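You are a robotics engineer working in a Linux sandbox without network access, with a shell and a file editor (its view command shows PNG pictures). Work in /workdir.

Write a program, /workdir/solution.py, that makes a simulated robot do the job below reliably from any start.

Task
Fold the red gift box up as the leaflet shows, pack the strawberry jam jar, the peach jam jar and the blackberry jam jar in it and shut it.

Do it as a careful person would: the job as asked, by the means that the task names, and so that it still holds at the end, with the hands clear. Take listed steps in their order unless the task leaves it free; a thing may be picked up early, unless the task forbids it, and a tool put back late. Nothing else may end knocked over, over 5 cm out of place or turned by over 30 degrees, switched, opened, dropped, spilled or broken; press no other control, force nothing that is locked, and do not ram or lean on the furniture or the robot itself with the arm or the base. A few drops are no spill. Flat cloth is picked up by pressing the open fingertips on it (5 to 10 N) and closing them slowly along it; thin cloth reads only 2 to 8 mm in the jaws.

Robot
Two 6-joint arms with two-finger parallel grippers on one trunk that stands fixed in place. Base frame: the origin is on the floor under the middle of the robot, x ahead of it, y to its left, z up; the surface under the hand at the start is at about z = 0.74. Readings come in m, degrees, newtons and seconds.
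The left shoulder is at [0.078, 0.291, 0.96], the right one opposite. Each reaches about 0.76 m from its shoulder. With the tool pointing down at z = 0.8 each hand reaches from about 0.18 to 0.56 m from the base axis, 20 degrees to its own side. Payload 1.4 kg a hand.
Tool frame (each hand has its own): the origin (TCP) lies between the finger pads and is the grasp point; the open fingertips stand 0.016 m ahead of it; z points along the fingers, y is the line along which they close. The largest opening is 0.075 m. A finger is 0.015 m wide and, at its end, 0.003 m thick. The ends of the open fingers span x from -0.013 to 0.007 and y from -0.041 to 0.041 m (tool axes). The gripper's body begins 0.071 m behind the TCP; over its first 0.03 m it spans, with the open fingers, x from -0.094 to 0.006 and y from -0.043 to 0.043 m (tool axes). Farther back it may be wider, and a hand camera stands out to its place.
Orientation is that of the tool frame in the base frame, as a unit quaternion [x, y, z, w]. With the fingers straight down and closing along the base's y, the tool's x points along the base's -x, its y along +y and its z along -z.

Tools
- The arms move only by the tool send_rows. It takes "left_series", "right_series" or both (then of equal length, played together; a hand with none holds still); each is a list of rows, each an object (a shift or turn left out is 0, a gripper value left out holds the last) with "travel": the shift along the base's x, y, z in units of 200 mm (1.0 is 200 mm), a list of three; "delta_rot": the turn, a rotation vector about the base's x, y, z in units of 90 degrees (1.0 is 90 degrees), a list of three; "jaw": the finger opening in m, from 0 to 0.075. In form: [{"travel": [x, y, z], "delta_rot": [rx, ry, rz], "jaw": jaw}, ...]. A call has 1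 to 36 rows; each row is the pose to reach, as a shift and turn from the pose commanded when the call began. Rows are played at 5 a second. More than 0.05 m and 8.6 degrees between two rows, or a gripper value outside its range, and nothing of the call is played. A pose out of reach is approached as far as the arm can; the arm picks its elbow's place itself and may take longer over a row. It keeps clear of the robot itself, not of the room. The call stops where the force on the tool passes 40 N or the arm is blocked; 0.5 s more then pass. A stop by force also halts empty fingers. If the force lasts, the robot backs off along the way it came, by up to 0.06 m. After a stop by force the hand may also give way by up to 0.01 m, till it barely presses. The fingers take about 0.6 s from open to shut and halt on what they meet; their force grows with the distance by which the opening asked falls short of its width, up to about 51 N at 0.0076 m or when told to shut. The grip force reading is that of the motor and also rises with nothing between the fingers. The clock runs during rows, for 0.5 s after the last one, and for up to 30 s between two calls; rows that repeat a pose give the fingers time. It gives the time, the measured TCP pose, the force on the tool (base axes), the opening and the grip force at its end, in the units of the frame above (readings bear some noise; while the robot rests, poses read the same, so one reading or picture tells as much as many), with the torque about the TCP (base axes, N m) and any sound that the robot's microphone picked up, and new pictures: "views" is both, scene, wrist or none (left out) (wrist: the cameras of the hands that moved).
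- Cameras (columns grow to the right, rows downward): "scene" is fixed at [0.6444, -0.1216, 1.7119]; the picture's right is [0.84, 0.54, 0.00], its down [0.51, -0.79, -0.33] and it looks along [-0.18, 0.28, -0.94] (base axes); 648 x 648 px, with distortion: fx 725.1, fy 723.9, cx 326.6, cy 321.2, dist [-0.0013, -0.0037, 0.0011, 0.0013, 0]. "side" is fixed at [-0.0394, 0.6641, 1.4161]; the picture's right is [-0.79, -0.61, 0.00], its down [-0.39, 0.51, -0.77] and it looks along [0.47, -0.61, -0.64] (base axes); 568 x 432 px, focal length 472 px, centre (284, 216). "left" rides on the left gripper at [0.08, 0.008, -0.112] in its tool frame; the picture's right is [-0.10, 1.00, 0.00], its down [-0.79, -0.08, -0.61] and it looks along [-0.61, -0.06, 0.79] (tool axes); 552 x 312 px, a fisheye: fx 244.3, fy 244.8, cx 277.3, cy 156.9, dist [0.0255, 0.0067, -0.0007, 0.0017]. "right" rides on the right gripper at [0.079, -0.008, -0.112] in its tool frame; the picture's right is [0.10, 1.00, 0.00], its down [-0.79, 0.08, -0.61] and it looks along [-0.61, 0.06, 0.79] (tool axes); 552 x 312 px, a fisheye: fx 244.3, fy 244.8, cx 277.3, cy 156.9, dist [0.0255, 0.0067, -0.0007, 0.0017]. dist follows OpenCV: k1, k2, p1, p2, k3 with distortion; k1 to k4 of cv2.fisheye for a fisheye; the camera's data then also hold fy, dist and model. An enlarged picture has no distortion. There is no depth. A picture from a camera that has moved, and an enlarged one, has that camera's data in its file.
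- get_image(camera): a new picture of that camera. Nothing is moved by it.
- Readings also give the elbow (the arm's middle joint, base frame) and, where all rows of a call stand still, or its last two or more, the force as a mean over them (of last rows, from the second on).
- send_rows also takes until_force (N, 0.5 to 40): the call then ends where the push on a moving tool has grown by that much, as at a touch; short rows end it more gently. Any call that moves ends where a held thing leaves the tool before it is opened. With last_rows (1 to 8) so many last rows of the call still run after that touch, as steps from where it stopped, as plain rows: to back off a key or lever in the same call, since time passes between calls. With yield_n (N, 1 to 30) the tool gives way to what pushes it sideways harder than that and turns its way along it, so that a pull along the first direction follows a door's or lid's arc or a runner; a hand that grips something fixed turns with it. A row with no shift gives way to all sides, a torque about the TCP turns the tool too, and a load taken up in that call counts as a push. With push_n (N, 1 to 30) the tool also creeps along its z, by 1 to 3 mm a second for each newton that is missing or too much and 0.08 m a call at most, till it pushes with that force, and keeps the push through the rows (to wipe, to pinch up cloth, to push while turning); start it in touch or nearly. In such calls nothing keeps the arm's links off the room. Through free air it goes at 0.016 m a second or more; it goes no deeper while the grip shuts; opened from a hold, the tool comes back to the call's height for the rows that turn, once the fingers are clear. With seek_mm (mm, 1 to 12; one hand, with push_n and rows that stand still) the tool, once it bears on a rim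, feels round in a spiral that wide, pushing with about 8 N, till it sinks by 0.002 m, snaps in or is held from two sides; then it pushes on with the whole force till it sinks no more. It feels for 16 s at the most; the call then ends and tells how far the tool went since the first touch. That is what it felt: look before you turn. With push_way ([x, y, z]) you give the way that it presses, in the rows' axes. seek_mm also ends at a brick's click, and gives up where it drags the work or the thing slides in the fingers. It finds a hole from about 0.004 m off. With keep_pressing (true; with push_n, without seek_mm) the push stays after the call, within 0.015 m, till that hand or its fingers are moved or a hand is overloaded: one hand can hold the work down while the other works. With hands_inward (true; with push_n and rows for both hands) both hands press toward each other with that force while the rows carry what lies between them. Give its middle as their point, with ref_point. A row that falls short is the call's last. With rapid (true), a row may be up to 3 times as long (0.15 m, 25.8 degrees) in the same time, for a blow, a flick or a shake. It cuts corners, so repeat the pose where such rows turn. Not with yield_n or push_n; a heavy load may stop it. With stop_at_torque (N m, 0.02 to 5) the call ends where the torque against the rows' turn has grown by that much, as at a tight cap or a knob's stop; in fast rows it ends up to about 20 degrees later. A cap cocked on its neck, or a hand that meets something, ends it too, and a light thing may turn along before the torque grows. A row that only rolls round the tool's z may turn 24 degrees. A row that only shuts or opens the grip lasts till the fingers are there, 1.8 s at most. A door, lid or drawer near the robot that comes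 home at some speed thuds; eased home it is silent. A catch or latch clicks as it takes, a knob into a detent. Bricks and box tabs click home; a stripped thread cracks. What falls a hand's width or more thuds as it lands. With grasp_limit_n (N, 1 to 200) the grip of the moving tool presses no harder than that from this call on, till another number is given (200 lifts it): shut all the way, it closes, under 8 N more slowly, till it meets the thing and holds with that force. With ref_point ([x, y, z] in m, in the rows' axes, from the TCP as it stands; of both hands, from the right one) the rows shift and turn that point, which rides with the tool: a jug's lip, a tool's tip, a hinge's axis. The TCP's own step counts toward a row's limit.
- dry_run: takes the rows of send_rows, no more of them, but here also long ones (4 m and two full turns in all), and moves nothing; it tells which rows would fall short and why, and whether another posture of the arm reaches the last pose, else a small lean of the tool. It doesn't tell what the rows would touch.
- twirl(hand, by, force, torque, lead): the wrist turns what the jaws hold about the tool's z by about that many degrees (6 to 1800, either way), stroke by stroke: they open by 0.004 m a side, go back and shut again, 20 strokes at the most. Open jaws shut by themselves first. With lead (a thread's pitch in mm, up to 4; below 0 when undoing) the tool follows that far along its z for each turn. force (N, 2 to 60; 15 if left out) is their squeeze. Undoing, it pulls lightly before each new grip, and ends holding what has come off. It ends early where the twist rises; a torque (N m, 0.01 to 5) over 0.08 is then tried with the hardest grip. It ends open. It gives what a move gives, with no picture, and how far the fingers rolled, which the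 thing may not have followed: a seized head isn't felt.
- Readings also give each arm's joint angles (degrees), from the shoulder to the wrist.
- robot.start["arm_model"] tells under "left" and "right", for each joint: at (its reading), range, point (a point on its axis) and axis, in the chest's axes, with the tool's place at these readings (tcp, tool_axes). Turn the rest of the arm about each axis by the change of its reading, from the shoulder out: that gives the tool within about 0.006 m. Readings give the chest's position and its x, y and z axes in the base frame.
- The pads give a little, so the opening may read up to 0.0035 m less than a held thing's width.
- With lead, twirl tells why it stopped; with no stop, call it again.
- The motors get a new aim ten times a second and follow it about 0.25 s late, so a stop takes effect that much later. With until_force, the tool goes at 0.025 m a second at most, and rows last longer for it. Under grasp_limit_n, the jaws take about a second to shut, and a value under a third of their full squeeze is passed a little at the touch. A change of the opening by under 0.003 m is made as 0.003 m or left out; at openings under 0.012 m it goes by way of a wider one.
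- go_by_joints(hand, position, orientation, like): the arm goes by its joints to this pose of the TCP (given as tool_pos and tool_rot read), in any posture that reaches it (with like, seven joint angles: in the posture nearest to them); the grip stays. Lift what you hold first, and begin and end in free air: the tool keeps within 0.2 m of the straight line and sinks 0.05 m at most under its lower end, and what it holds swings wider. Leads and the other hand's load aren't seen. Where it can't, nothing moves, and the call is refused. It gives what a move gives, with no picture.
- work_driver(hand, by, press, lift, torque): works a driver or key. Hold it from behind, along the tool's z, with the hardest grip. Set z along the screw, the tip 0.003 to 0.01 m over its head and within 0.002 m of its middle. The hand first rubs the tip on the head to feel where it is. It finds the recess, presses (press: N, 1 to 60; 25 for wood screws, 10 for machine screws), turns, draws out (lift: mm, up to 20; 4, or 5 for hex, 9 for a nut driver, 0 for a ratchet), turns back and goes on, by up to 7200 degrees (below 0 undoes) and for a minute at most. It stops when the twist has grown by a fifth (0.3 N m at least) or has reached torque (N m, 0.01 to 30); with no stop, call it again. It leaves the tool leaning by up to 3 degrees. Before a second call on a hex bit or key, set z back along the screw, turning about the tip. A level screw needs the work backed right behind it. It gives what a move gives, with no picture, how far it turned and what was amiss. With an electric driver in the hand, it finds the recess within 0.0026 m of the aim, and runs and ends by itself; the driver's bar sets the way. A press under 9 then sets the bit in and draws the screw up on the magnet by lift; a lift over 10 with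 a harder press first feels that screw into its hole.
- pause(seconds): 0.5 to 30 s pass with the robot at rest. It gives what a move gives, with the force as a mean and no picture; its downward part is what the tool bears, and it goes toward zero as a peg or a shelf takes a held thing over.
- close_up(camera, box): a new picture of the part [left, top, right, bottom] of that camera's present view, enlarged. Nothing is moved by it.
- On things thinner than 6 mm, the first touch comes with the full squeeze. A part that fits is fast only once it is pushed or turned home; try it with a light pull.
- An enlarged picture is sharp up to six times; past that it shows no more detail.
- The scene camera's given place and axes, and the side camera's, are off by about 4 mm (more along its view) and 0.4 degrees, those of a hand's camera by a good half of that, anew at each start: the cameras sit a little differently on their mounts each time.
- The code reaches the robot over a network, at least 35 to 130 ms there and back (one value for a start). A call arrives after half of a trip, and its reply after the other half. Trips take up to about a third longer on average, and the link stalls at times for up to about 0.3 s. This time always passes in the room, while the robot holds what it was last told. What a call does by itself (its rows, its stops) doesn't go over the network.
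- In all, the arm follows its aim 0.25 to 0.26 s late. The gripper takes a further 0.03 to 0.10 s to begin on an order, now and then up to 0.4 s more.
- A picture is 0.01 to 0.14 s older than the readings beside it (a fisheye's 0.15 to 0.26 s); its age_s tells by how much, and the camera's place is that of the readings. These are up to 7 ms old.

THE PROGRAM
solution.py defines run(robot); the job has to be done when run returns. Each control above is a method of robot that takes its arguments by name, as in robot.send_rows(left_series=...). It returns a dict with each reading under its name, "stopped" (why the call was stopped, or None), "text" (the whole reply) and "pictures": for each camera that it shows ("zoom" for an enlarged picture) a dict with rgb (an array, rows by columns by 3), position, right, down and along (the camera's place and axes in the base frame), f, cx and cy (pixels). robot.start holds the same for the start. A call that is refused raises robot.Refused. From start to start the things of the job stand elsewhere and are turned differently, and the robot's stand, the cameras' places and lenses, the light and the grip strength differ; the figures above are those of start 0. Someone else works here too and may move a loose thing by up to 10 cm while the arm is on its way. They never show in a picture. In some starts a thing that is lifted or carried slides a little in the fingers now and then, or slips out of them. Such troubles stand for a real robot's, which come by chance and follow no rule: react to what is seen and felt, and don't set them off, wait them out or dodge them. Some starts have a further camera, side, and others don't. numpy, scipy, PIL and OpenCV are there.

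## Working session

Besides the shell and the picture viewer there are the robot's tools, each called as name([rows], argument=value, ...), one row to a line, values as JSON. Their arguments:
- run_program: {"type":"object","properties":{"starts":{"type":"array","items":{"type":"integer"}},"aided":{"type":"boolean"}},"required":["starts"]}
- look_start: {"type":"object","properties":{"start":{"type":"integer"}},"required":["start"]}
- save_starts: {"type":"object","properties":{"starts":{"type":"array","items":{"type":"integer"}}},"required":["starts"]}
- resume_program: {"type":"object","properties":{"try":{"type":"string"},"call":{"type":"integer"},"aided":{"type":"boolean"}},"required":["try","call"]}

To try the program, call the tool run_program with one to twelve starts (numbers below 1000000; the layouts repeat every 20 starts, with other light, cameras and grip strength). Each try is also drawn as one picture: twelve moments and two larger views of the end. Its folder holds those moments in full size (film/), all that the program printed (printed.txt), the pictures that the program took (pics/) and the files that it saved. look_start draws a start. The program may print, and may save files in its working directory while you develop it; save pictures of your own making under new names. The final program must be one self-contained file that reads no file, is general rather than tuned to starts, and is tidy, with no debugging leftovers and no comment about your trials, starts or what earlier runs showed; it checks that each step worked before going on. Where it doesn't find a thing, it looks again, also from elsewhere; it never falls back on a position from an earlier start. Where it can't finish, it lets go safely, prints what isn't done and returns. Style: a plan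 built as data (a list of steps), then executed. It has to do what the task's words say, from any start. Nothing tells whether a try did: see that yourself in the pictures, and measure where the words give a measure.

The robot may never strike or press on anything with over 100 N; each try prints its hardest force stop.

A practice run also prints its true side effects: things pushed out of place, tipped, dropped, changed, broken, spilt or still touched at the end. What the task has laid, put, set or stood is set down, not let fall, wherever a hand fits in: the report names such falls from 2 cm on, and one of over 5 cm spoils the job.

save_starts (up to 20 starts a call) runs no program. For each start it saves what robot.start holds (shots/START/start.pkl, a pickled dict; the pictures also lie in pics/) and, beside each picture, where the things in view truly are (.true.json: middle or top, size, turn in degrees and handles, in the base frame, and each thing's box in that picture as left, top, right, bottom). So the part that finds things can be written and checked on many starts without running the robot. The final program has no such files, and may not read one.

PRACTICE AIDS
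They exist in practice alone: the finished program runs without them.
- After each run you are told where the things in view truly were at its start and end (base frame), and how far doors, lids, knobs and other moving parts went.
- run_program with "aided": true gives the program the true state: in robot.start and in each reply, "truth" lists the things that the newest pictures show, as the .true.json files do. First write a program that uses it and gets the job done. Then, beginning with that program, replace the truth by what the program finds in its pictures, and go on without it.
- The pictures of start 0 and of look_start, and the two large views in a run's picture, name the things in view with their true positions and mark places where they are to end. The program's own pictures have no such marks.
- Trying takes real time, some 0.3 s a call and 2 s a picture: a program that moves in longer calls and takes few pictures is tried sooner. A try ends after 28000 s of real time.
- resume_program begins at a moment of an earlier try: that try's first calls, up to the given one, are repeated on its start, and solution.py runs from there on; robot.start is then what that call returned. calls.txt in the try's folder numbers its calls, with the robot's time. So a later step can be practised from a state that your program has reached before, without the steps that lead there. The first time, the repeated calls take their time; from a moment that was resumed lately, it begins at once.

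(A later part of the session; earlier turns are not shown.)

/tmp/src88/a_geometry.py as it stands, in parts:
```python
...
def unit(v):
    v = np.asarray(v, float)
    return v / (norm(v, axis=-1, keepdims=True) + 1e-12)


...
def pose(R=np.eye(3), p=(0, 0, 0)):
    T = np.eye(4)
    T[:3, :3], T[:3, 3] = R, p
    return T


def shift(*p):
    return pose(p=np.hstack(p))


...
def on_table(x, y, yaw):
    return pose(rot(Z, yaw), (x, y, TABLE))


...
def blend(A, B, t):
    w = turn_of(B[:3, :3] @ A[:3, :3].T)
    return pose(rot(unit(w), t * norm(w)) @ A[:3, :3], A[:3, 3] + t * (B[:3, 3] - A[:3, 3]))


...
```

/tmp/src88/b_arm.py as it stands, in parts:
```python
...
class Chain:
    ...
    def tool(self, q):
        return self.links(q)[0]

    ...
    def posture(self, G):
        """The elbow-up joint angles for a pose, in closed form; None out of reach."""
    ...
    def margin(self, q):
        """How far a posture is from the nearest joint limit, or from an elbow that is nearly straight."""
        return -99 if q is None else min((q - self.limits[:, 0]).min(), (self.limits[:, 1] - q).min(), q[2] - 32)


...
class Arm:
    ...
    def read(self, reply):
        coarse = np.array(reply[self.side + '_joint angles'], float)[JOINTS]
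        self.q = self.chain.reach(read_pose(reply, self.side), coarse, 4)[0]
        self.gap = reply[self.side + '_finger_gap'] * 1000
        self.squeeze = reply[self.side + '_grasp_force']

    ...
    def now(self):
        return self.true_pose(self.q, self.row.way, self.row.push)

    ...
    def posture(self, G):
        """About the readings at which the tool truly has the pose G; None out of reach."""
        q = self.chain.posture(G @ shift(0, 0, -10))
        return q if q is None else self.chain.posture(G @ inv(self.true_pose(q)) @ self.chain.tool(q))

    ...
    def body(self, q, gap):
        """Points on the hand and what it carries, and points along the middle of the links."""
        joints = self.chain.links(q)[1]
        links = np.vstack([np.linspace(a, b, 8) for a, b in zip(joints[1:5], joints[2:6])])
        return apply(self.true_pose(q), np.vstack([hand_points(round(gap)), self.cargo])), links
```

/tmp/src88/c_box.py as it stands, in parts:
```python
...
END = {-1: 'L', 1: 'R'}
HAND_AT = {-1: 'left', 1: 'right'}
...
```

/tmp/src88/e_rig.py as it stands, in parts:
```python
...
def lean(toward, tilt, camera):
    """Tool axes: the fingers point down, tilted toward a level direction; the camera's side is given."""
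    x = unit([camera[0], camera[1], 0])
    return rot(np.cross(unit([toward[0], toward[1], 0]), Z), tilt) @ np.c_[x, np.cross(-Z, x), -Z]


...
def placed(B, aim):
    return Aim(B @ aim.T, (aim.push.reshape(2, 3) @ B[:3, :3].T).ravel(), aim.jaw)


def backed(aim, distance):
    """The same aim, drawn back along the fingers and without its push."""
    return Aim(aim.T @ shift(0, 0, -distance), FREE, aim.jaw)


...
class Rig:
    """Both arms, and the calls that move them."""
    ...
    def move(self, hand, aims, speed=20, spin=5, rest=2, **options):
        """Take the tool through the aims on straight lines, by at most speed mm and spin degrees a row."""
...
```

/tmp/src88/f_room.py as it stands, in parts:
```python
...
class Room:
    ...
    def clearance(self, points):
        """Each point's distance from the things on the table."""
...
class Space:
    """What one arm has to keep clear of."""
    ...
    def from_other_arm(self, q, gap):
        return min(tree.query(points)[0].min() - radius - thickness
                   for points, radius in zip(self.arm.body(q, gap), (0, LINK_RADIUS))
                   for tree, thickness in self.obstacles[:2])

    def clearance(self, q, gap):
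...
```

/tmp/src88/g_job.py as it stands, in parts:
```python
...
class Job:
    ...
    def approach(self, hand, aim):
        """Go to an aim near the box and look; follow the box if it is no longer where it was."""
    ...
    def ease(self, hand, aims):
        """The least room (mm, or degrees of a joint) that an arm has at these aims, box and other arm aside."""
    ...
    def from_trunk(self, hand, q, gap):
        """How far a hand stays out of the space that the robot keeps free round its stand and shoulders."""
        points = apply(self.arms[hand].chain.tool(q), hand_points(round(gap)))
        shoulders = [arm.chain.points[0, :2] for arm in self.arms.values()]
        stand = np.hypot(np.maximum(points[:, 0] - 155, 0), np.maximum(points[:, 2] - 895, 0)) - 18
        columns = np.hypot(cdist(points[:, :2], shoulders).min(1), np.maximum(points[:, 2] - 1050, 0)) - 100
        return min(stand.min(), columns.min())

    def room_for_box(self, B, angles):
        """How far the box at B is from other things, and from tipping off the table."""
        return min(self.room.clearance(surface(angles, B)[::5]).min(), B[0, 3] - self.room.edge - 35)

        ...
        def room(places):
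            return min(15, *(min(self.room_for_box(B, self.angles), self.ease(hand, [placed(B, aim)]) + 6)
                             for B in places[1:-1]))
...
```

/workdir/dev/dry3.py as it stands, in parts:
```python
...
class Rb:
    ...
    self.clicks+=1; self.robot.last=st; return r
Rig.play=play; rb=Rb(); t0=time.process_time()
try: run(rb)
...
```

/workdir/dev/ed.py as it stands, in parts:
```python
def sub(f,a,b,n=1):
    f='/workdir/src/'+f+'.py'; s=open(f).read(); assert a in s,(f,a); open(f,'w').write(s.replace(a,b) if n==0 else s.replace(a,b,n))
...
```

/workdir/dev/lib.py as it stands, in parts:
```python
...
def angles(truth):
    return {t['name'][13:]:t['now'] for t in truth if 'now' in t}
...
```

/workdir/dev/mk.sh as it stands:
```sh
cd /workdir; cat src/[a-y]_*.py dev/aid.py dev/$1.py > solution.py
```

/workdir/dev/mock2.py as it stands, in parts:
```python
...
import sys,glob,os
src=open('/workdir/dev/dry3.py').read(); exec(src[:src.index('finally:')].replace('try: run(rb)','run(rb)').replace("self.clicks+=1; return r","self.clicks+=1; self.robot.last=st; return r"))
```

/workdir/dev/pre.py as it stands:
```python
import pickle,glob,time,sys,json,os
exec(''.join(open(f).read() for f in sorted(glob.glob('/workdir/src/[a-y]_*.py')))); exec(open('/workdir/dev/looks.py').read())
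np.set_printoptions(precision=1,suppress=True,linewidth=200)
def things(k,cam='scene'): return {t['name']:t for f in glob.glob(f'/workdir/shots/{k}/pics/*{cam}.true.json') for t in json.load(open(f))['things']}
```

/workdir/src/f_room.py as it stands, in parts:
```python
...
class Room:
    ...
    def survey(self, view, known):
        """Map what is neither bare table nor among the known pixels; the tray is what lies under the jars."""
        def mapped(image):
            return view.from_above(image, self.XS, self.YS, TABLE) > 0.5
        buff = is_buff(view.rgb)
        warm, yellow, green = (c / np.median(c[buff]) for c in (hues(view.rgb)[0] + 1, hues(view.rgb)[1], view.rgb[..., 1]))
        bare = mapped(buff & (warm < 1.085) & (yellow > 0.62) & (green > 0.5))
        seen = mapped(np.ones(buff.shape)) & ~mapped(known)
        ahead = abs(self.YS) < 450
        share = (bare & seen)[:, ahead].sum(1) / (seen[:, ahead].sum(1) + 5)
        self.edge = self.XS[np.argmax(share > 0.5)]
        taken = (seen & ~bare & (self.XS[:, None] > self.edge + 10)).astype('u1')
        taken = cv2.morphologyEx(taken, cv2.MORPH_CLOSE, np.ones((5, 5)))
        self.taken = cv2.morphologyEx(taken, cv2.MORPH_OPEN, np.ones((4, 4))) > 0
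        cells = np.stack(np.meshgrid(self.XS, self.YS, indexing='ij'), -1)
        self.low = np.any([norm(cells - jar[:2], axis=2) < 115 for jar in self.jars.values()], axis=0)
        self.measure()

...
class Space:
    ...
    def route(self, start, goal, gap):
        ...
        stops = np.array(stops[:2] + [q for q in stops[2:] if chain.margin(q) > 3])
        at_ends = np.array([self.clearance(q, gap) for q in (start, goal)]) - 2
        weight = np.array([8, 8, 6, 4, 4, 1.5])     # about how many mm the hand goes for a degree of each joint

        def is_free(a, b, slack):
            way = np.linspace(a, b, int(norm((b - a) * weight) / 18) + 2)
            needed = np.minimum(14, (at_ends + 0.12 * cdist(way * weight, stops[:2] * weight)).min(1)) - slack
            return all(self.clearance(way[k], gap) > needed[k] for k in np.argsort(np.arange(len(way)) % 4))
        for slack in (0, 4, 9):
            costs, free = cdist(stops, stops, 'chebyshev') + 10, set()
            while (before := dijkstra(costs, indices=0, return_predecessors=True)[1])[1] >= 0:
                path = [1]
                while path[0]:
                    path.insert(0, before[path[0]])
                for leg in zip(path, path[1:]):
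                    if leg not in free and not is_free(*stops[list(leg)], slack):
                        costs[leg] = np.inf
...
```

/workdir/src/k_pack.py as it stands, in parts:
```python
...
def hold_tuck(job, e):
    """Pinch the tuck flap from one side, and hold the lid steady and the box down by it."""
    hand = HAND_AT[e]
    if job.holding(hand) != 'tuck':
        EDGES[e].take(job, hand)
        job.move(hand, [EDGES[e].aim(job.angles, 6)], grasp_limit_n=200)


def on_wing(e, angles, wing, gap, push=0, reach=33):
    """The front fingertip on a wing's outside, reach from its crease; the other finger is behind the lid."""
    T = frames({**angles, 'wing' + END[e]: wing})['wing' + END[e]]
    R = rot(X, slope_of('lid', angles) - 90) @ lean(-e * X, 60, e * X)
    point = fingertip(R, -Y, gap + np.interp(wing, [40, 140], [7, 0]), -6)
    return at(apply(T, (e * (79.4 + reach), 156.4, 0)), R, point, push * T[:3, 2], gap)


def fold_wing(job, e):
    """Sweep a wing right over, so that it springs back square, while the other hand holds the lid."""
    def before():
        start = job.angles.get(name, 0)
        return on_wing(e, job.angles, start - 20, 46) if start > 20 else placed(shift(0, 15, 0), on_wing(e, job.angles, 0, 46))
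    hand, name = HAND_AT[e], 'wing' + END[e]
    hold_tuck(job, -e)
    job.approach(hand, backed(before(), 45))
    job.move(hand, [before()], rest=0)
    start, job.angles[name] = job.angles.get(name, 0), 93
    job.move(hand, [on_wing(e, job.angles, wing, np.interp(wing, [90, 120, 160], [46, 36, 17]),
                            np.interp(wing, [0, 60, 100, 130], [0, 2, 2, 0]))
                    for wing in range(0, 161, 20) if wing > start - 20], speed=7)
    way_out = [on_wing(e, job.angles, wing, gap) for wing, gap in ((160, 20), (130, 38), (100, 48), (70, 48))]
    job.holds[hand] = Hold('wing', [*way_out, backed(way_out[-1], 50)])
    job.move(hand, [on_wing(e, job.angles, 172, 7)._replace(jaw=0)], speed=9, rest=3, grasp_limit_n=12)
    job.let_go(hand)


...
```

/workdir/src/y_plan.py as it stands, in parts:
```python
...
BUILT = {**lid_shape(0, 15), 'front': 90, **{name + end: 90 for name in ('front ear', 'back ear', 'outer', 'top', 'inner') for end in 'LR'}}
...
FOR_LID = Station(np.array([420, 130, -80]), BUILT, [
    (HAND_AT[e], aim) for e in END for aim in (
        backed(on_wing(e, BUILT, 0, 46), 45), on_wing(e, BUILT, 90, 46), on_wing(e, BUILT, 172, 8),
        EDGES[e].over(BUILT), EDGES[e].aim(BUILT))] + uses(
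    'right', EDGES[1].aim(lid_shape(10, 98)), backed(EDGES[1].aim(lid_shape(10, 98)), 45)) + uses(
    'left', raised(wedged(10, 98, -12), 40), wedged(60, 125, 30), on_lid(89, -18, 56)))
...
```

```bash
cd /workdir; cat dev/ed.py; python3 - <<'E'
exec(open('dev/ed.py').read())
sub('k_pack','''def fold_wing(job, e):
    """Sweep a wing right over, so that it springs back square, while the other hand holds the lid."""
    def before():
        start = job.angles.get(name, 0)
        return on_wing(e, job.angles, start - 20, 46) if start > 20 else placed(shift(0, 15, 0), on_wing(e, job.angles, 0, 46))
    hand, name = HAND_AT[e], 'wing' + END[e]
    hold_tuck(job, -e)
    job.approach(hand, backed(before(), 45))
    job.move(hand, [before()], rest=0)
''','''def before_wing(e, angles):
    start = angles.get('wing' + END[e], 0)
    return on_wing(e, angles, start - 20, 46) if start > 20 else placed(shift(0, 15, 0), on_wing(e, angles, 0, 46))


def fold_wing(job, e):
    """Sweep a wing right over, so that it springs back square, while the other hand holds the lid."""
    hand, name = HAND_AT[e], 'wing' + END[e]
    hold_tuck(job, -e)
    job.approach(hand, backed(before_wing(e, job.angles), 45))
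    job.move(hand, [before_wing(e, job.angles)], rest=0)
''')
sub('y_plan',"backed(on_wing(e, BUILT, 0, 46), 45), on_wing(e, BUILT, 90, 46)","backed(before_wing(e, BUILT), 45), on_wing(e, BUILT, 90, 46)")
E
sh dev/mk.sh x2; for s in 6 9 19; do S=$s python3 dev/dry3.py 2>&1 | tail -4 | cut -c1-700; done; cat /tmp/log.txt | head -0; S=1 python3 dev/dry3.py >/dev/null 2>&1; head -14 /tmp/log.txt
```

```text
def sub(f,a,b,n=1):
    f='/workdir/src/'+f+'.py'; s=open(f).read(); assert a in s,(f,a); open(f,'w').write(s.replace(a,b) if n==0 else s.replace(a,b,n))
def between(f,a,b,new):
    f='/workdir/src/'+f+'.py'; s=open(f).read(); i=s.index(a); j=s.index(b,i) if b else len(s); open(f,'w').write(s[:i]+new+s[j:])
finished
6work_through/take_jar r {'room': 0}; 
1[373.223.-4.] 2[395.160.-24.] 3[374.225.-90.] 4[384.202.-89.] 6[385.100.-90.] 7[420.160.-80.]
sim 688 s, cpu 20 s
finished
2work_through/lift_flap l {'room': 1}; 6work_through/take_jar r {'room': 0}; 
1[376.219.-3.] 2[395.160.-24.] 3[374.225.-90.] 4[384.202.-89.] 6[385.100.-90.] 7[420.160.-80.]
sim 725 s, cpu 23 s
finished
6work_through/take_jar r {'room': 0}; 
1[376.224.-3.] 2[395.160.-24.] 3[374.225.-90.] 4[384.202.-89.] 6[385.100.-90.] 7[420.160.-80.]
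sim 722 s, cpu 22 s
## 0 find the blank and the jars False
## 1 move the box to where the hands can work on it [374. 308. -71.]
MARK  32 57.00000000000002
## 1 lift the front wall off the table [374. 222.  -4.]
MARK  48 80.60000000000004
## 1 fold the front wall up [374. 222.  -4.]
MARK  62 112.60000000000002
## 2 move the box to where the hands can work on it [374. 222.  -4.]
MARK  66 119.20000000000003
## 2 lift the tuck flap off the table [395. 160. -24.]
MARK  82 143.6
## 2 fold the back wall up [395. 160. -24.]
TROUBLE no free way for the right arm raise_back/approach/travel/route
UNFINISHED {'front': 78, 'tuck': 22}
```

```bash
cd /workdir; cat > /tmp/dbg.py <<'E'
import os
os.environ['S']='1'
src=open('/workdir/dev/dry3.py').read()
src=src.replace("Rig.play=play; rb=Rb()","""_route=Space.route
def route(s,a,b,gap):
    try: return _route(s,a,b,gap)
    except Trouble:
        for q in (a,b):
            H,Lk=s.arm.body(q,gap); print('q',q.round(),'tcp',s.arm.chain.tool(q)[:3,3].round(),'clear',s.clearance(q,gap),'other',s.from_other_arm(q,gap),'trunk',s.job.from_trunk(s.arm.side,q,gap),'room',s.job.room.clearance(H).min(),s.job.room.clearance(Lk).min()-42)
        print(s.job.arms['left'].now[:3,3].round(), s.job.room.jars)
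        for t in np.linspace(0,1,11):
            q=a+t*(b-a); H,Lk=s.arm.body(q,gap); print(round(t,1),s.arm.chain.tool(q)[:3,3].round(),'%.0f other %.0f trunk %.0f room %.0f %.0f'%(s.clearance(q,gap),s.from_other_arm(q,gap),s.job.from_trunk(s.arm.side,q,gap),s.job.room.clearance(H).min(),s.job.room.clearance(Lk).min()-42))
        R=s.job.room; cv2.imwrite('/tmp/room.png',cv2.resize((R.taken*(255-100*R.low)).astype('u1')[::-1,::-1],None,fx=3,fy=3,interpolation=0))
        raise SystemExit
Space.route=route
Rig.play=play; rb=Rb()""")
exec(src)
E
python3 /tmp/dbg.py 2>&1 | head -20
```

```text
q [-54.  14.  88.  77.  90.  -1.] tcp [ 230. -540.  980.] clear 5.062576728581393 other 513.9924867655834 trunk 61.477167201896606 room 5.062576728581393 99.00695992077158
q [38. 55. 70. 20. 72. 67.] tcp [468. 127. 832.] clear 14.420424012870484 other 102.45340879804026 trunk 168.31088731847532 room 79.43108783904951 135.33841675312735
[497. 368. 854.] {'strawberry': array([289.5, -85.5, 779. ]), 'peach': array([364. , -76.5, 779. ]), 'blackberry': array([438., -67., 779.])}
0.0 [ 230. -540.  980.] 5 other 514 trunk 61 room 5 99
0.1 [ 297. -526.  963.] 0 other 512 trunk 101 room 0 84
0.2 [ 362. -496.  946.] 0 other 509 trunk 144 room 0 69
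0.3 [ 423. -450.  930.] 5 other 507 trunk 173 room 5 69
0.4 [ 475. -390.  914.] 0 other 504 trunk 203 room 0 45
0.5 [ 516. -318.  899.] 0 other 496 trunk 234 room 0 18
0.6 [ 542. -235.  884.] -1 other 428 trunk 251 room 0 -1
0.7 [ 552. -145.  870.] -19 other 344 trunk 252 room 0 -19
0.8 [543. -52. 857.] 10 other 251 trunk 240 room 10 24
0.9 [515.  40. 844.] 57 other 163 trunk 211 room 57 103
1.0 [468. 127. 832.] 14 other 102 trunk 168 room 79 135

1[374.222.-4.] 2[395.160.-24.]
sim 144 s, cpu 7 s
```

View /tmp/room.png

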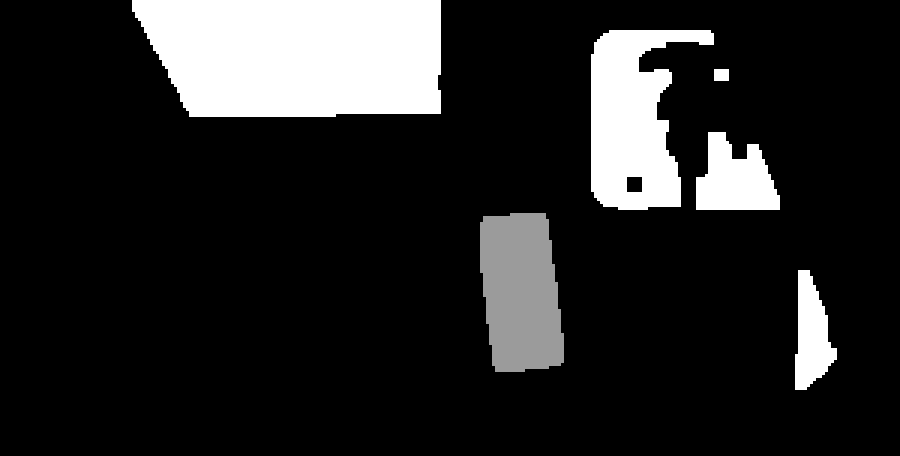

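```bash
cd /workdir; ls runs/066_start1/ runs/066_start1/pics | head -20; ls shots/1/pics
```

```text
runs/066_start1/:
calls.txt
film
film.png
log.pkl
pics
printed.txt
solution.py

runs/066_start1/pics:
000_left.json
000_left.png
000_right.json
000_right.png
000_scene.json
000_scene.png
000_side.json
000_side.png
002_scene.json
002_scene.png
000_left.json
000_left.png
000_left.true.json
000_right.json
000_right.png
000_right.true.json
000_scene.json
000_scene.png
000_scene.true.json
000_side.json
000_side.png
000_side.true.json
```

View /workdir/runs/066_start1/pics/002_scene.png

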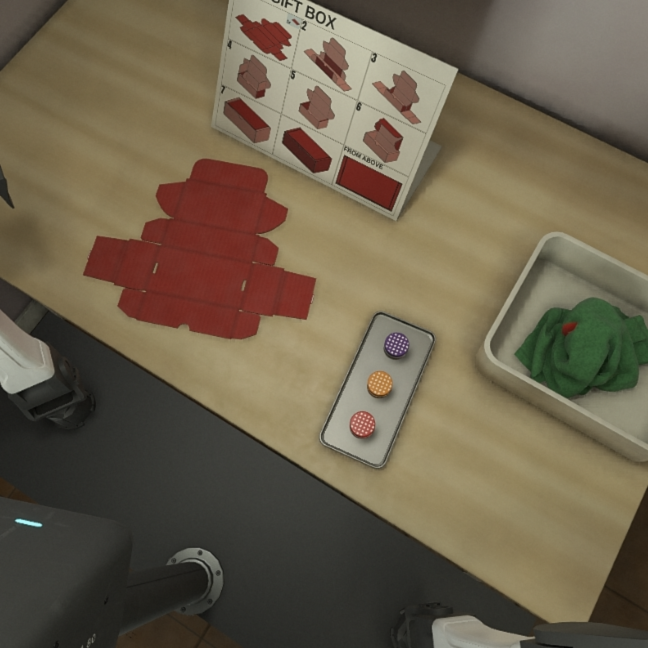

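```bash
cd /workdir; cat > /tmp/dbg.py <<'E'
import os
os.environ['S']='1'
src=open('/workdir/dev/dry3.py').read()
src=src.replace("Rig.play=play; rb=Rb()","""_route=Space.route
def route(s,a,b,gap):
    try: return _route(s,a,b,gap)
    except Trouble:
        chain=s.arm.chain
        for q in (a,b):
            T = chain.tool(q)
            level = (T[:3, 3] - chain.points[0]) * [1, 1, 0]
            upright = pose(lean(X, 0, -level), T[:3, 3])
            home = (np.array([330, chain.points[0, 1] * 1.25, 1000]) - T[:3, 3])
            for back, move, straighten in ((45, 0 * Z, 0), (0, 50 * Z, 0), (50, 60 * Z, 0), (110, 20 * Z, 0),
                                           (0, 130 * Z, 0.3), (40, 170 * Z, 0.6), (0, home, 0), (0, home, 1)):
                p=chain.posture(shift(move) @ blend(T, upright, straighten) @ shift(0, 0, -back))
                print(back,move.round(),straighten,None if p is None else (p.round(),round(chain.margin(p)),[round(s.clearance(q+t*(p-q),gap)) for t in np.linspace(0,1,8)]))
        raise SystemExit
Space.route=route
Rig.play=play; rb=Rb()""")
exec(src)
E
python3 /tmp/dbg.py 2>&1 | head -20
```

```text
45 [0. 0. 0.] 0 (array([-54.,  16.,  76.,  88.,  90.,  -1.]), 0, [5, 5, 8, 13, 20, 26, 32, 39])
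0 [ 0.  0. 50.] 0 (array([-54.,  16.,  75.,  89.,  90.,  -1.]), -1, [5, 5, 9, 15, 22, 29, 36, 44])
50 [ 0.  0. 60.] 0 (array([-54.,  22.,  52., 106.,  90.,  -1.]), -18, [5, 11, 26, 43, 59, 74, 89, 103])
110 [ 0.  0. 20.] 0 (array([-54.,  27.,  39., 114.,  90.,  -1.]), -26, [5, 15, 34, 54, 73, 91, 108, 123])
0 [  0.   0. 130.] 0.3 (array([-54.,  27.,  39., 114.,  90.,  -1.]), -26, [5, 15, 34, 54, 73, 91, 108, 123])
40 [  0.   0. 170.] 0.6 None
0 [100. 165.  20.] 0 (array([-20.,  10.,  89.,  81.,  90.,  33.]), 7, [5, 0, 5, 22, 43, 61, 78, 92])
0 [100. 165.  20.] 1 (array([-21.,  10.,  89.,  81.,  90.,  34.]), 7, [5, 0, 5, 22, 42, 63, 78, 92])
45 [0. 0. 0.] 0 (array([36., 46., 78., 22., 72., 66.]), 46, [14, 17, 19, 20, 21, 22, 24, 27])
0 [ 0.  0. 50.] 0 (array([38., 51., 65., 29., 72., 67.]), 33, [14, 21, 27, 72, 79, 86, 93, 100])
50 [ 0.  0. 60.] 0 (array([36., 41., 71., 33., 71., 66.]), 39, [14, 25, 79, 94, 108, 115, 122, 125])
110 [ 0.  0. 20.] 0 (array([33., 34., 82., 30., 70., 64.]), 50, [14, 23, 29, 99, 114, 127, 136, 141])
0 [  0.   0. 130.] 0.3 None
40 [  0.   0. 170.] 0.6 None
0 [-138. -502.  168.] 0 (array([-35.,  15.,  92.,  82.,  52., -14.]), 6, [14, 59, 5, -2, 0, 20, 68, 53])
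0 [-138. -502.  168.] 1 (array([ -8.,   7.,  93.,  80.,  90., -54.]), 8, [14, 65, 55, 0, 0, 31, 70, 109])

1[374.222.-4.] 2[395.160.-24.]
sim 144 s, cpu 7 s
```

```bash
cd /workdir; python3 - <<'E'
exec(open('dev/pre.py').read())
for k in range(20):
    T={**things(k,'side'),**things(k)}
    out=[]
    for n,t in T.items():
        if 'now' in t or 'jam' in n or 'gift' in n: continue
        c=t.get('centre') or t.get('top'); s=t.get('size')
        out.append(f"{n}({c[0]*1e3:.0f},{c[1]*1e3:.0f} top {(c[2]+s[2]/2*('centre' in t))*1e3-740:.0f})")
    print(k,*out)
E
```

```text
0 tasting jar tray(424,-141 top 12)
1
2
3 tasting jar tray(405,-214 top 12)
4
5 tasting jar tray(371,-143 top 12)
6 tasting jar tray(470,-92 top 12)
7 tasting jar tray(393,-263 top 12)
8
9 tasting jar tray(372,-246 top 12)
10 tasting jar tray(357,-235 top 12)
11 tasting jar tray(308,-237 top 12)
12 tasting jar tray(367,-243 top 12)Traceback (most recent call last):
  File "<stdin>", line 8, in <module>
TypeError: 'NoneType' object is not subscriptable
```

```bash
cd /workdir; python3 - <<'E'
import cv2,numpy as np
ims=[cv2.resize(cv2.imread(f'shots/{k}/pics/000_scene.png'),(300,300),interpolation=cv2.INTER_AREA) for k in range(20)]
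for k,i in enumerate(ims): cv2.putText(i,str(k),(5,25),0,0.8,(0,255,255),2)
cv2.imwrite('/tmp/all.png',np.vstack([np.hstack(ims[r*5:r*5+5]) for r in range(4)]))
E
```

```text
(no output)
```

View /tmp/all.png

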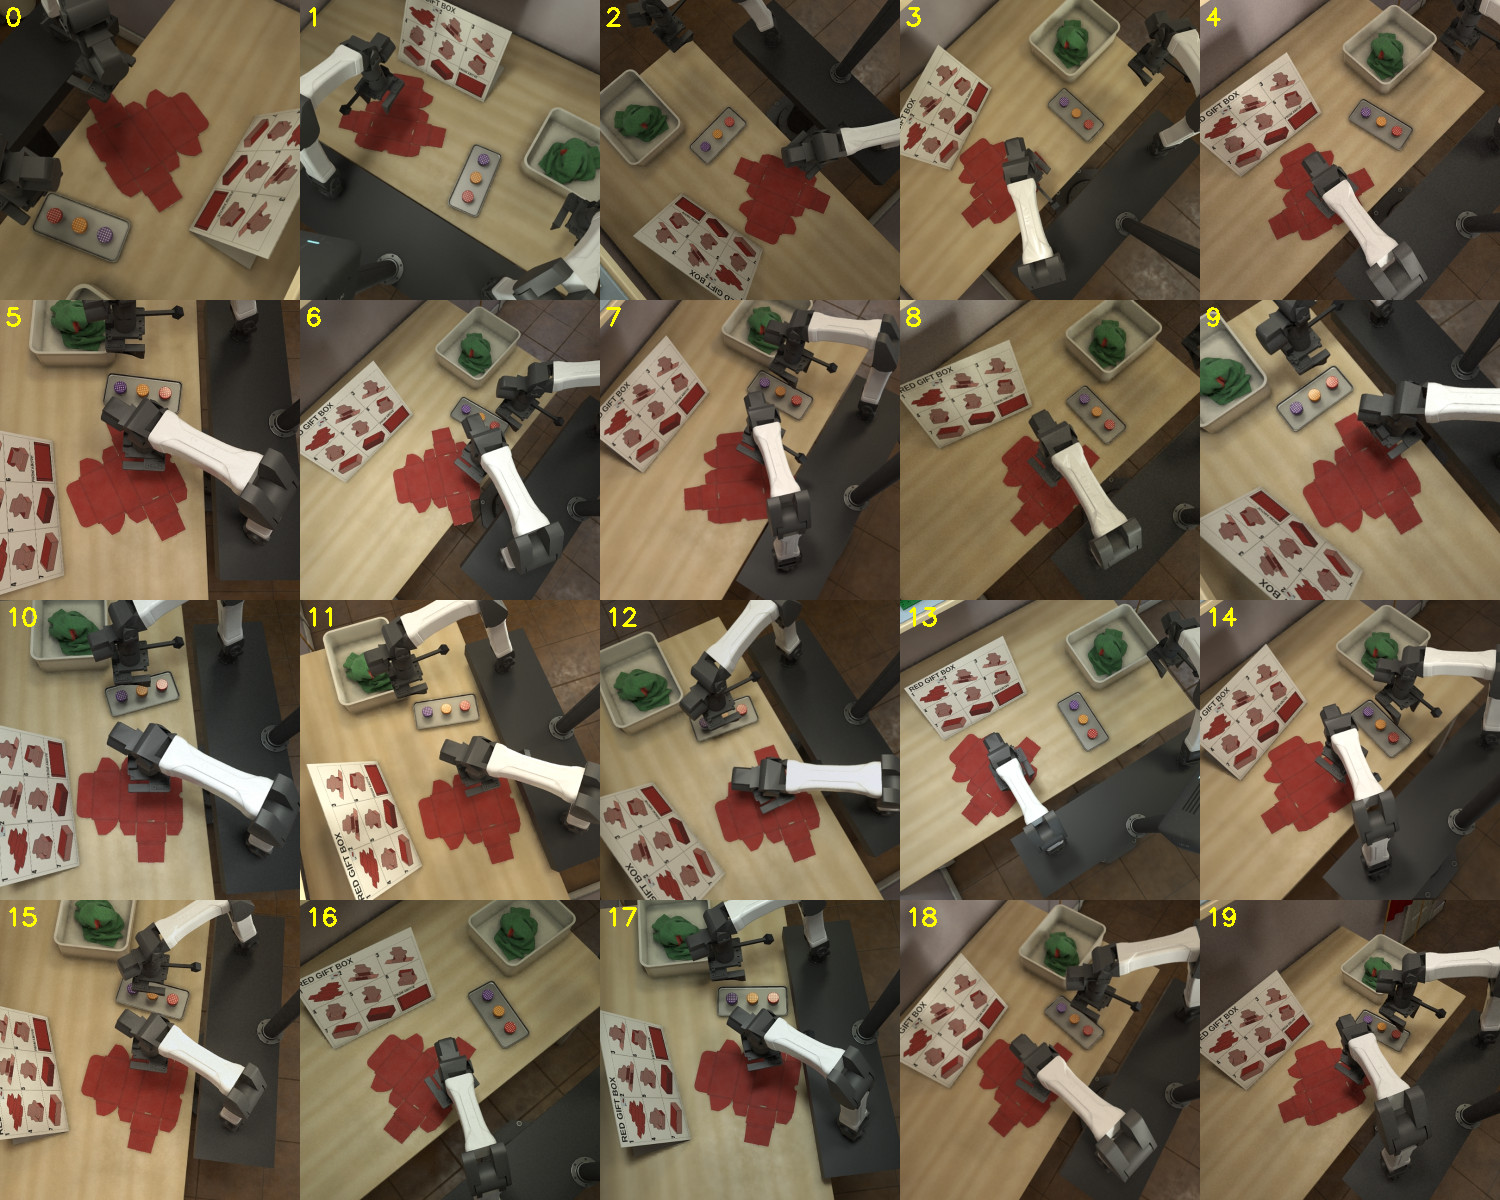

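```bash
cd /workdir; python3 - <<'E'
exec(open('dev/ed.py').read())
sub('f_room',"""        taken = (seen & ~bare & (self.XS[:, None] > self.edge + 10)).astype('u1')
""","""        over_table = (self.XS[:, None] > self.edge + 10) & ((bare & seen).sum(0) > 2)
        taken = (seen & ~bare & over_table).astype('u1')
""")
sub('f_room',"for slack in (0, 4, 9):","for slack in (0, 4, 9, 13):")
E
sh dev/mk.sh x2; for s in 1 0 2 7 11 17 16; do S=$s python3 dev/dry3.py 2>&1 | tail -4 | cut -c1-500; done
```

```text
Not done: fold the right lid wing.
6work_through/take_jar r {'room': 0}; 
1[374.222.-4.] 2[395.160.-24.] 3[374.240.-85.] 4[383.202.-89.] 6[385.100.-90.] 7[420.160.-80.]
sim 651 s, cpu 21 s
finished
1push_blank/travel l {'trunk': 1}; 1bring/push_blank l {'trunk': 0}; 6work_through/take_jar r {'room': 0}; 
1[375.217.-6.] 2[395.160.-24.] 3[374.225.-90.] 4[384.202.-89.] 6[385.100.-90.] 7[420.160.-80.]
sim 679 s, cpu 18 s
finished
6work_through/take_jar r {'room': 0}; 
1[376.220.-5.] 2[395.160.-24.] 3[374.225.-90.] 4[384.202.-89.] 6[385.100.-90.] 7[420.160.-80.]
sim 727 s, cpu 21 s
finished
6work_through/take_jar r {'room': 0}; 
1[375.215.-6.] 2[395.160.-24.] 3[374.225.-90.] 4[384.202.-89.] 6[385.100.-90.] 7[420.160.-80.]
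sim 710 s, cpu 22 s
finished
6work_through/take_jar r {'room': 0}; 
1[364.222.-4.] 2[385.160.-19.] 3[374.225.-90.] 4[384.202.-89.] 6[385.100.-90.] 7[420.160.-80.]
sim 695 s, cpu 20 s
finished
2work_through/raise_back l {'trunk': -3}; 6take_jar/travel r {'trunk': -9}; 6work_through/take_jar r {'trunk': -11, 'room': 0}; 6take_jar/pinch r {'trunk': -10}; 7work_through/fold_wing r {'room': -10}; 
1[334.198.-6.] 2[355.145.-14.] 3[374.225.-90.] 4[373.202.-89.] 6[385.100.-90.] 7[420.160.-80.]
sim 713 s, cpu 25 s
finished
1bring/push_blank l {'trunk': -4}; 6work_through/take_jar r {'room': 0}; 
1[389.212.-7.] 2[395.160.-24.] 3[384.225.-90.] 4[383.202.-89.] 6[385.100.-90.] 7[420.160.-80.]
sim 779 s, cpu 24 s
```

```bash
cd /workdir; S=1 python3 dev/dry3.py 2>&1 | tail -6 | head -2; grep TROUBLE /tmp/log.txt | head -2; cat > /tmp/dbg.py <<'E'
import os
os.environ['S']='1'
src=open('/workdir/dev/dry3.py').read()
exec(src)
job=rb.job
for pl in ([420,160,-80],[420,130,-80],[425,145,-80],[410,145,-85],[400,145,-85],[400,160,-90],[410,130,-90]):
    B=on_table(*pl); print(pl,round(job.room_for_box(B,BUILT)),[ (h[0],round(job.ease(h,[placed(B,a)]))) for h,a in FOR_LID.uses])
R=job.room; cv2.imwrite('/tmp/room.png',cv2.resize((R.taken*(255-100*R.low)).astype('u1')[::-1,::-1],None,fx=3,fy=3,interpolation=0))
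print(job.angles)
E
python3 /tmp/dbg.py | tail -8
```

```text
Could not fold the right lid wing: no free way for the right arm.
Could not fold the right lid wing: no free way for the right arm.
TROUBLE no free way for the right arm fold_wing/approach/travel/route
TROUBLE no free way for the right arm fold_wing/approach/travel/route
[420, 160, -80] 68 [('l', 5), ('l', 22), ('l', 28), ('l', 18), ('l', 30), ('r', 7), ('r', 33), ('r', 33), ('r', 10), ('r', 16), ('r', 8), ('r', 5), ('l', 20), ('l', 29), ('l', 40)]
[420, 130, -80] 39 [('l', 12), ('l', 28), ('l', 29), ('l', 28), ('l', 32), ('r', 7), ('r', 31), ('r', 33), ('r', 7), ('r', 13), ('r', 5), ('r', 3), ('l', 23), ('l', 31), ('l', 43)]
[425, 145, -80] 52 [('l', 9), ('l', 27), ('l', 28), ('l', 23), ('l', 31), ('r', 4), ('r', 32), ('r', 33), ('r', 9), ('r', 14), ('r', 7), ('r', 5), ('l', 21), ('l', 31), ('l', 41)]
[410, 145, -85] 59 [('l', 2), ('l', 18), ('l', 28), ('l', 13), ('l', 26), ('r', 12), ('r', 35), ('r', 37), ('r', 15), ('r', 20), ('r', 1), ('r', -2), ('l', 18), ('l', 28), ('l', 38)]
[400, 145, -85] 60 [('l', 1), ('l', 17), ('l', 27), ('l', 13), ('l', 26), ('r', 13), ('r', 36), ('r', 38), ('r', 15), ('r', 21), ('r', 0), ('r', -4), ('l', 19), ('l', 26), ('l', 39)]
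[400, 160, -90] 75 [('l', -9), ('l', 5), ('l', 15), ('l', 0), ('l', 12), ('r', 29), ('r', 40), ('r', 43), ('r', 22), ('r', 21), ('r', -2), ('r', -6), ('l', 13), ('l', 26), ('l', 32)]
[410, 130, -90] 45 [('l', -3), ('l', 14), ('l', 23), ('l', 9), ('l', 22), ('r', 2), ('r', 38), ('r', 40), ('r', 18), ('r', 20), ('r', -3), ('r', -7), ('l', 14), ('l', 30), ('l', 34)]
{'front': 89, 'tuck': 22, 'back': 89, 'lid': 0, 'innerR': 96, 'innerL': 96, 'back earR': 90, 'front earR': 90, 'outerR': 90, 'topR': 84, 'back earL': 90, 'front earL': 90, 'outerL': 90, 'topL': 84}
```

```bash
cd /workdir; cat > /tmp/dbg.py <<'E'
import os
os.environ['S']='1'
src=open('/workdir/dev/dry3.py').read()
src=src.replace("Rig.play=play; rb=Rb()","""_route=Space.route
def route(s,a,b,gap):
    try: return _route(s,a,b,gap)
    except Trouble:
        chain=s.arm.chain
        def parts(q):
            H,Lk=s.arm.body(q,gap); return '%.0f/%.0f/%.0f/%.0f'%(s.from_other_arm(q,gap),s.job.room.clearance(H).min(),s.job.room.clearance(Lk).min()-42,min(s.obstacles[2][0].query(H)[0].min(),s.obstacles[2][0].query(Lk)[0].min()-42))
        for q in (a,b):
            T = chain.tool(q); print('END',q.round(),T[:3,3].round(),parts(q))
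            level = (T[:3, 3] - chain.points[0]) * [1, 1, 0]
            upright = pose(lean(X, 0, -level), T[:3, 3])
            home = (np.array([330, chain.points[0, 1] * 1.25, 1000]) - T[:3, 3])
            for back, move, straighten in ((45, 0 * Z, 0), (0, 50 * Z, 0), (50, 60 * Z, 0), (110, 20 * Z, 0),
                                           (0, 130 * Z, 0.3), (40, 170 * Z, 0.6), (0, home, 0), (0, home, 1)):
                p=chain.posture(shift(move) @ blend(T, upright, straighten) @ shift(0, 0, -back))
                print(back,move.round(),straighten,None if p is None else (p.round(),round(chain.margin(p)),[round(s.clearance(q+t*(p-q),gap)) for t in np.linspace(0,1,8)]))
        print([parts(a+t*(b-a)) for t in np.linspace(0,1,12)])
        raise SystemExit
Space.route=route
Rig.play=play; rb=Rb()""")
exec(src)
E
python3 /tmp/dbg.py 2>&1 | head -20
```

```text
END [-54.  15.  88.  78.  91.  -1.] [ 231. -540.  981.] 517/210/259/477
45 [0. 0. 0.] 0 (array([-54.,  16.,  76.,  88.,  91.,  -1.]), 0, [77, 83, 88, 94, 100, 105, 111, 117])
0 [ 0.  0. 50.] 0 (array([-54.,  16.,  74.,  89.,  91.,  -1.]), -1, [77, 83, 89, 96, 102, 108, 115, 121])
50 [ 0.  0. 60.] 0 (array([-54.,  22.,  51., 107.,  91.,  -1.]), -19, [77, 92, 108, 123, 137, 149, 155, 161])
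110 [ 0.  0. 20.] 0 (array([-54.,  27.,  38., 115.,  91.,  -1.]), -27, [77, 97, 116, 135, 152, 162, 169, 174])
0 [  0.   0. 130.] 0.3 (array([-54.,  27.,  38., 115.,  90.,  -1.]), -27, [77, 97, 116, 134, 152, 162, 169, 175])
40 [  0.   0. 170.] 0.6 None
0 [ 99. 165.  19.] 0 (array([-20.,  10.,  89.,  81.,  91.,  33.]), 7, [77, 92, 104, 103, 104, 107, 111, 117])
0 [ 99. 165.  19.] 1 (array([-21.,  10.,  89.,  81.,  90.,  34.]), 7, [77, 92, 104, 103, 104, 107, 111, 117])
END [ 21.  68.  34.  61.  31. -69.] [540.  12. 879.] 194/40/60/30
45 [0. 0. 0.] 0 None
0 [ 0.  0. 50.] 0 None
50 [ 0.  0. 60.] 0 None
110 [ 0.  0. 20.] 0 None
0 [  0.   0. 130.] 0.3 None
40 [  0.   0. 170.] 0.6 None
0 [-210. -387.  121.] 0 (array([ -34.,   32.,   76.,  123.,   51., -152.]), -35, [29, -1, -3, 0, 0, 21, 74, 129])
0 [-210. -387.  121.] 1 (array([ -9.,   9.,  91.,  81.,  90., -42.]), 7, [29, 0, 0, 0, 0, 35, 78, 110])
['517/210/259/477', '515/149/211/475', '514/100/163/473', '512/67/120/470', '510/21/84/467', '508/0/59/416', '505/0/45/360', '457/0/32/300', '395/0/17/236', '332/0/2/169', '263/0/11/100', '194/40/60/30']
6work_through/take_jar r {'room': 0}; 
```

```bash
cd /workdir; python3 - <<'E'
exec(open('dev/ed.py').read())
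sub('f_room',"""            home = (np.array([330, chain.points[0, 1] * 1.25, 1000]) - T[:3, 3])
            for back, move, straighten in ((45, 0 * Z, 0), (0, 50 * Z, 0), (50, 60 * Z, 0), (110, 20 * Z, 0),
                                           (0, 130 * Z, 0.3), (40, 170 * Z, 0.6), (0, home, 0), (0, home, 1)):""",
"""            home, inward = np.array([330, chain.points[0, 1] * 1.25, 1000]) - T[:3, 3], 0.3 * Z - unit(level)
            for back, move, straighten in ((45, 0 * Z, 0), (0, 50 * Z, 0), (50, 60 * Z, 0), (110, 20 * Z, 0),
                                           (0, 130 * Z, 0.3), (40, 170 * Z, 0.6), (0, home, 0), (0, home, 1),
                                           (0, 80 * inward, 0), (0, 150 * inward, 0.5)):""")
E
sh dev/mk.sh x2; for s in 1 6 9 10 13 19; do S=$s python3 dev/dry3.py 2>&1 | tail -4 | cut -c1-500; done
```

```text
finished
6work_through/take_jar r {'room': 0}; 
1[374.222.-4.] 2[395.160.-24.] 3[374.240.-85.] 4[383.202.-89.] 6[385.100.-90.] 7[420.160.-80.]
sim 684 s, cpu 20 s
finished
6work_through/take_jar r {'room': 0}; 
1[373.223.-4.] 2[395.160.-24.] 3[374.225.-90.] 4[384.202.-89.] 6[385.100.-90.] 7[420.160.-80.]
sim 678 s, cpu 20 s
finished
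2work_through/lift_flap l {'room': 1}; 6work_through/take_jar r {'room': 0}; 
1[376.219.-3.] 2[395.160.-24.] 3[374.225.-90.] 4[384.202.-89.] 6[385.100.-90.] 7[420.160.-80.]
sim 716 s, cpu 23 s
finished
6work_through/take_jar r {'room': 0}; 
1[372.226.-4.] 2[385.160.-19.] 3[374.225.-90.] 4[384.202.-89.] 6[385.100.-90.] 7[420.160.-80.]
sim 710 s, cpu 20 s
finished
6work_through/take_jar r {'room': 0}; 
1[379.234.-7.] 2[395.160.-24.] 3[374.225.-90.] 4[384.202.-89.] 6[385.100.-90.] 7[420.160.-80.]
sim 691 s, cpu 18 s
finished
6work_through/take_jar r {'room': 0}; 
1[376.224.-3.] 2[395.160.-24.] 3[374.225.-90.] 4[384.202.-89.] 6[385.100.-90.] 7[420.160.-80.]
sim 716 s, cpu 21 s
```

```bash
cd /workdir; rm -rf /tmp/src89; cp -r src /tmp/src89; sh dev/mk.sh x2; df -h /workdir | tail -1; du -sh runs
```

```text
/dev/vda        252G  4.7G   77G   6% /
2.3G	runs
```

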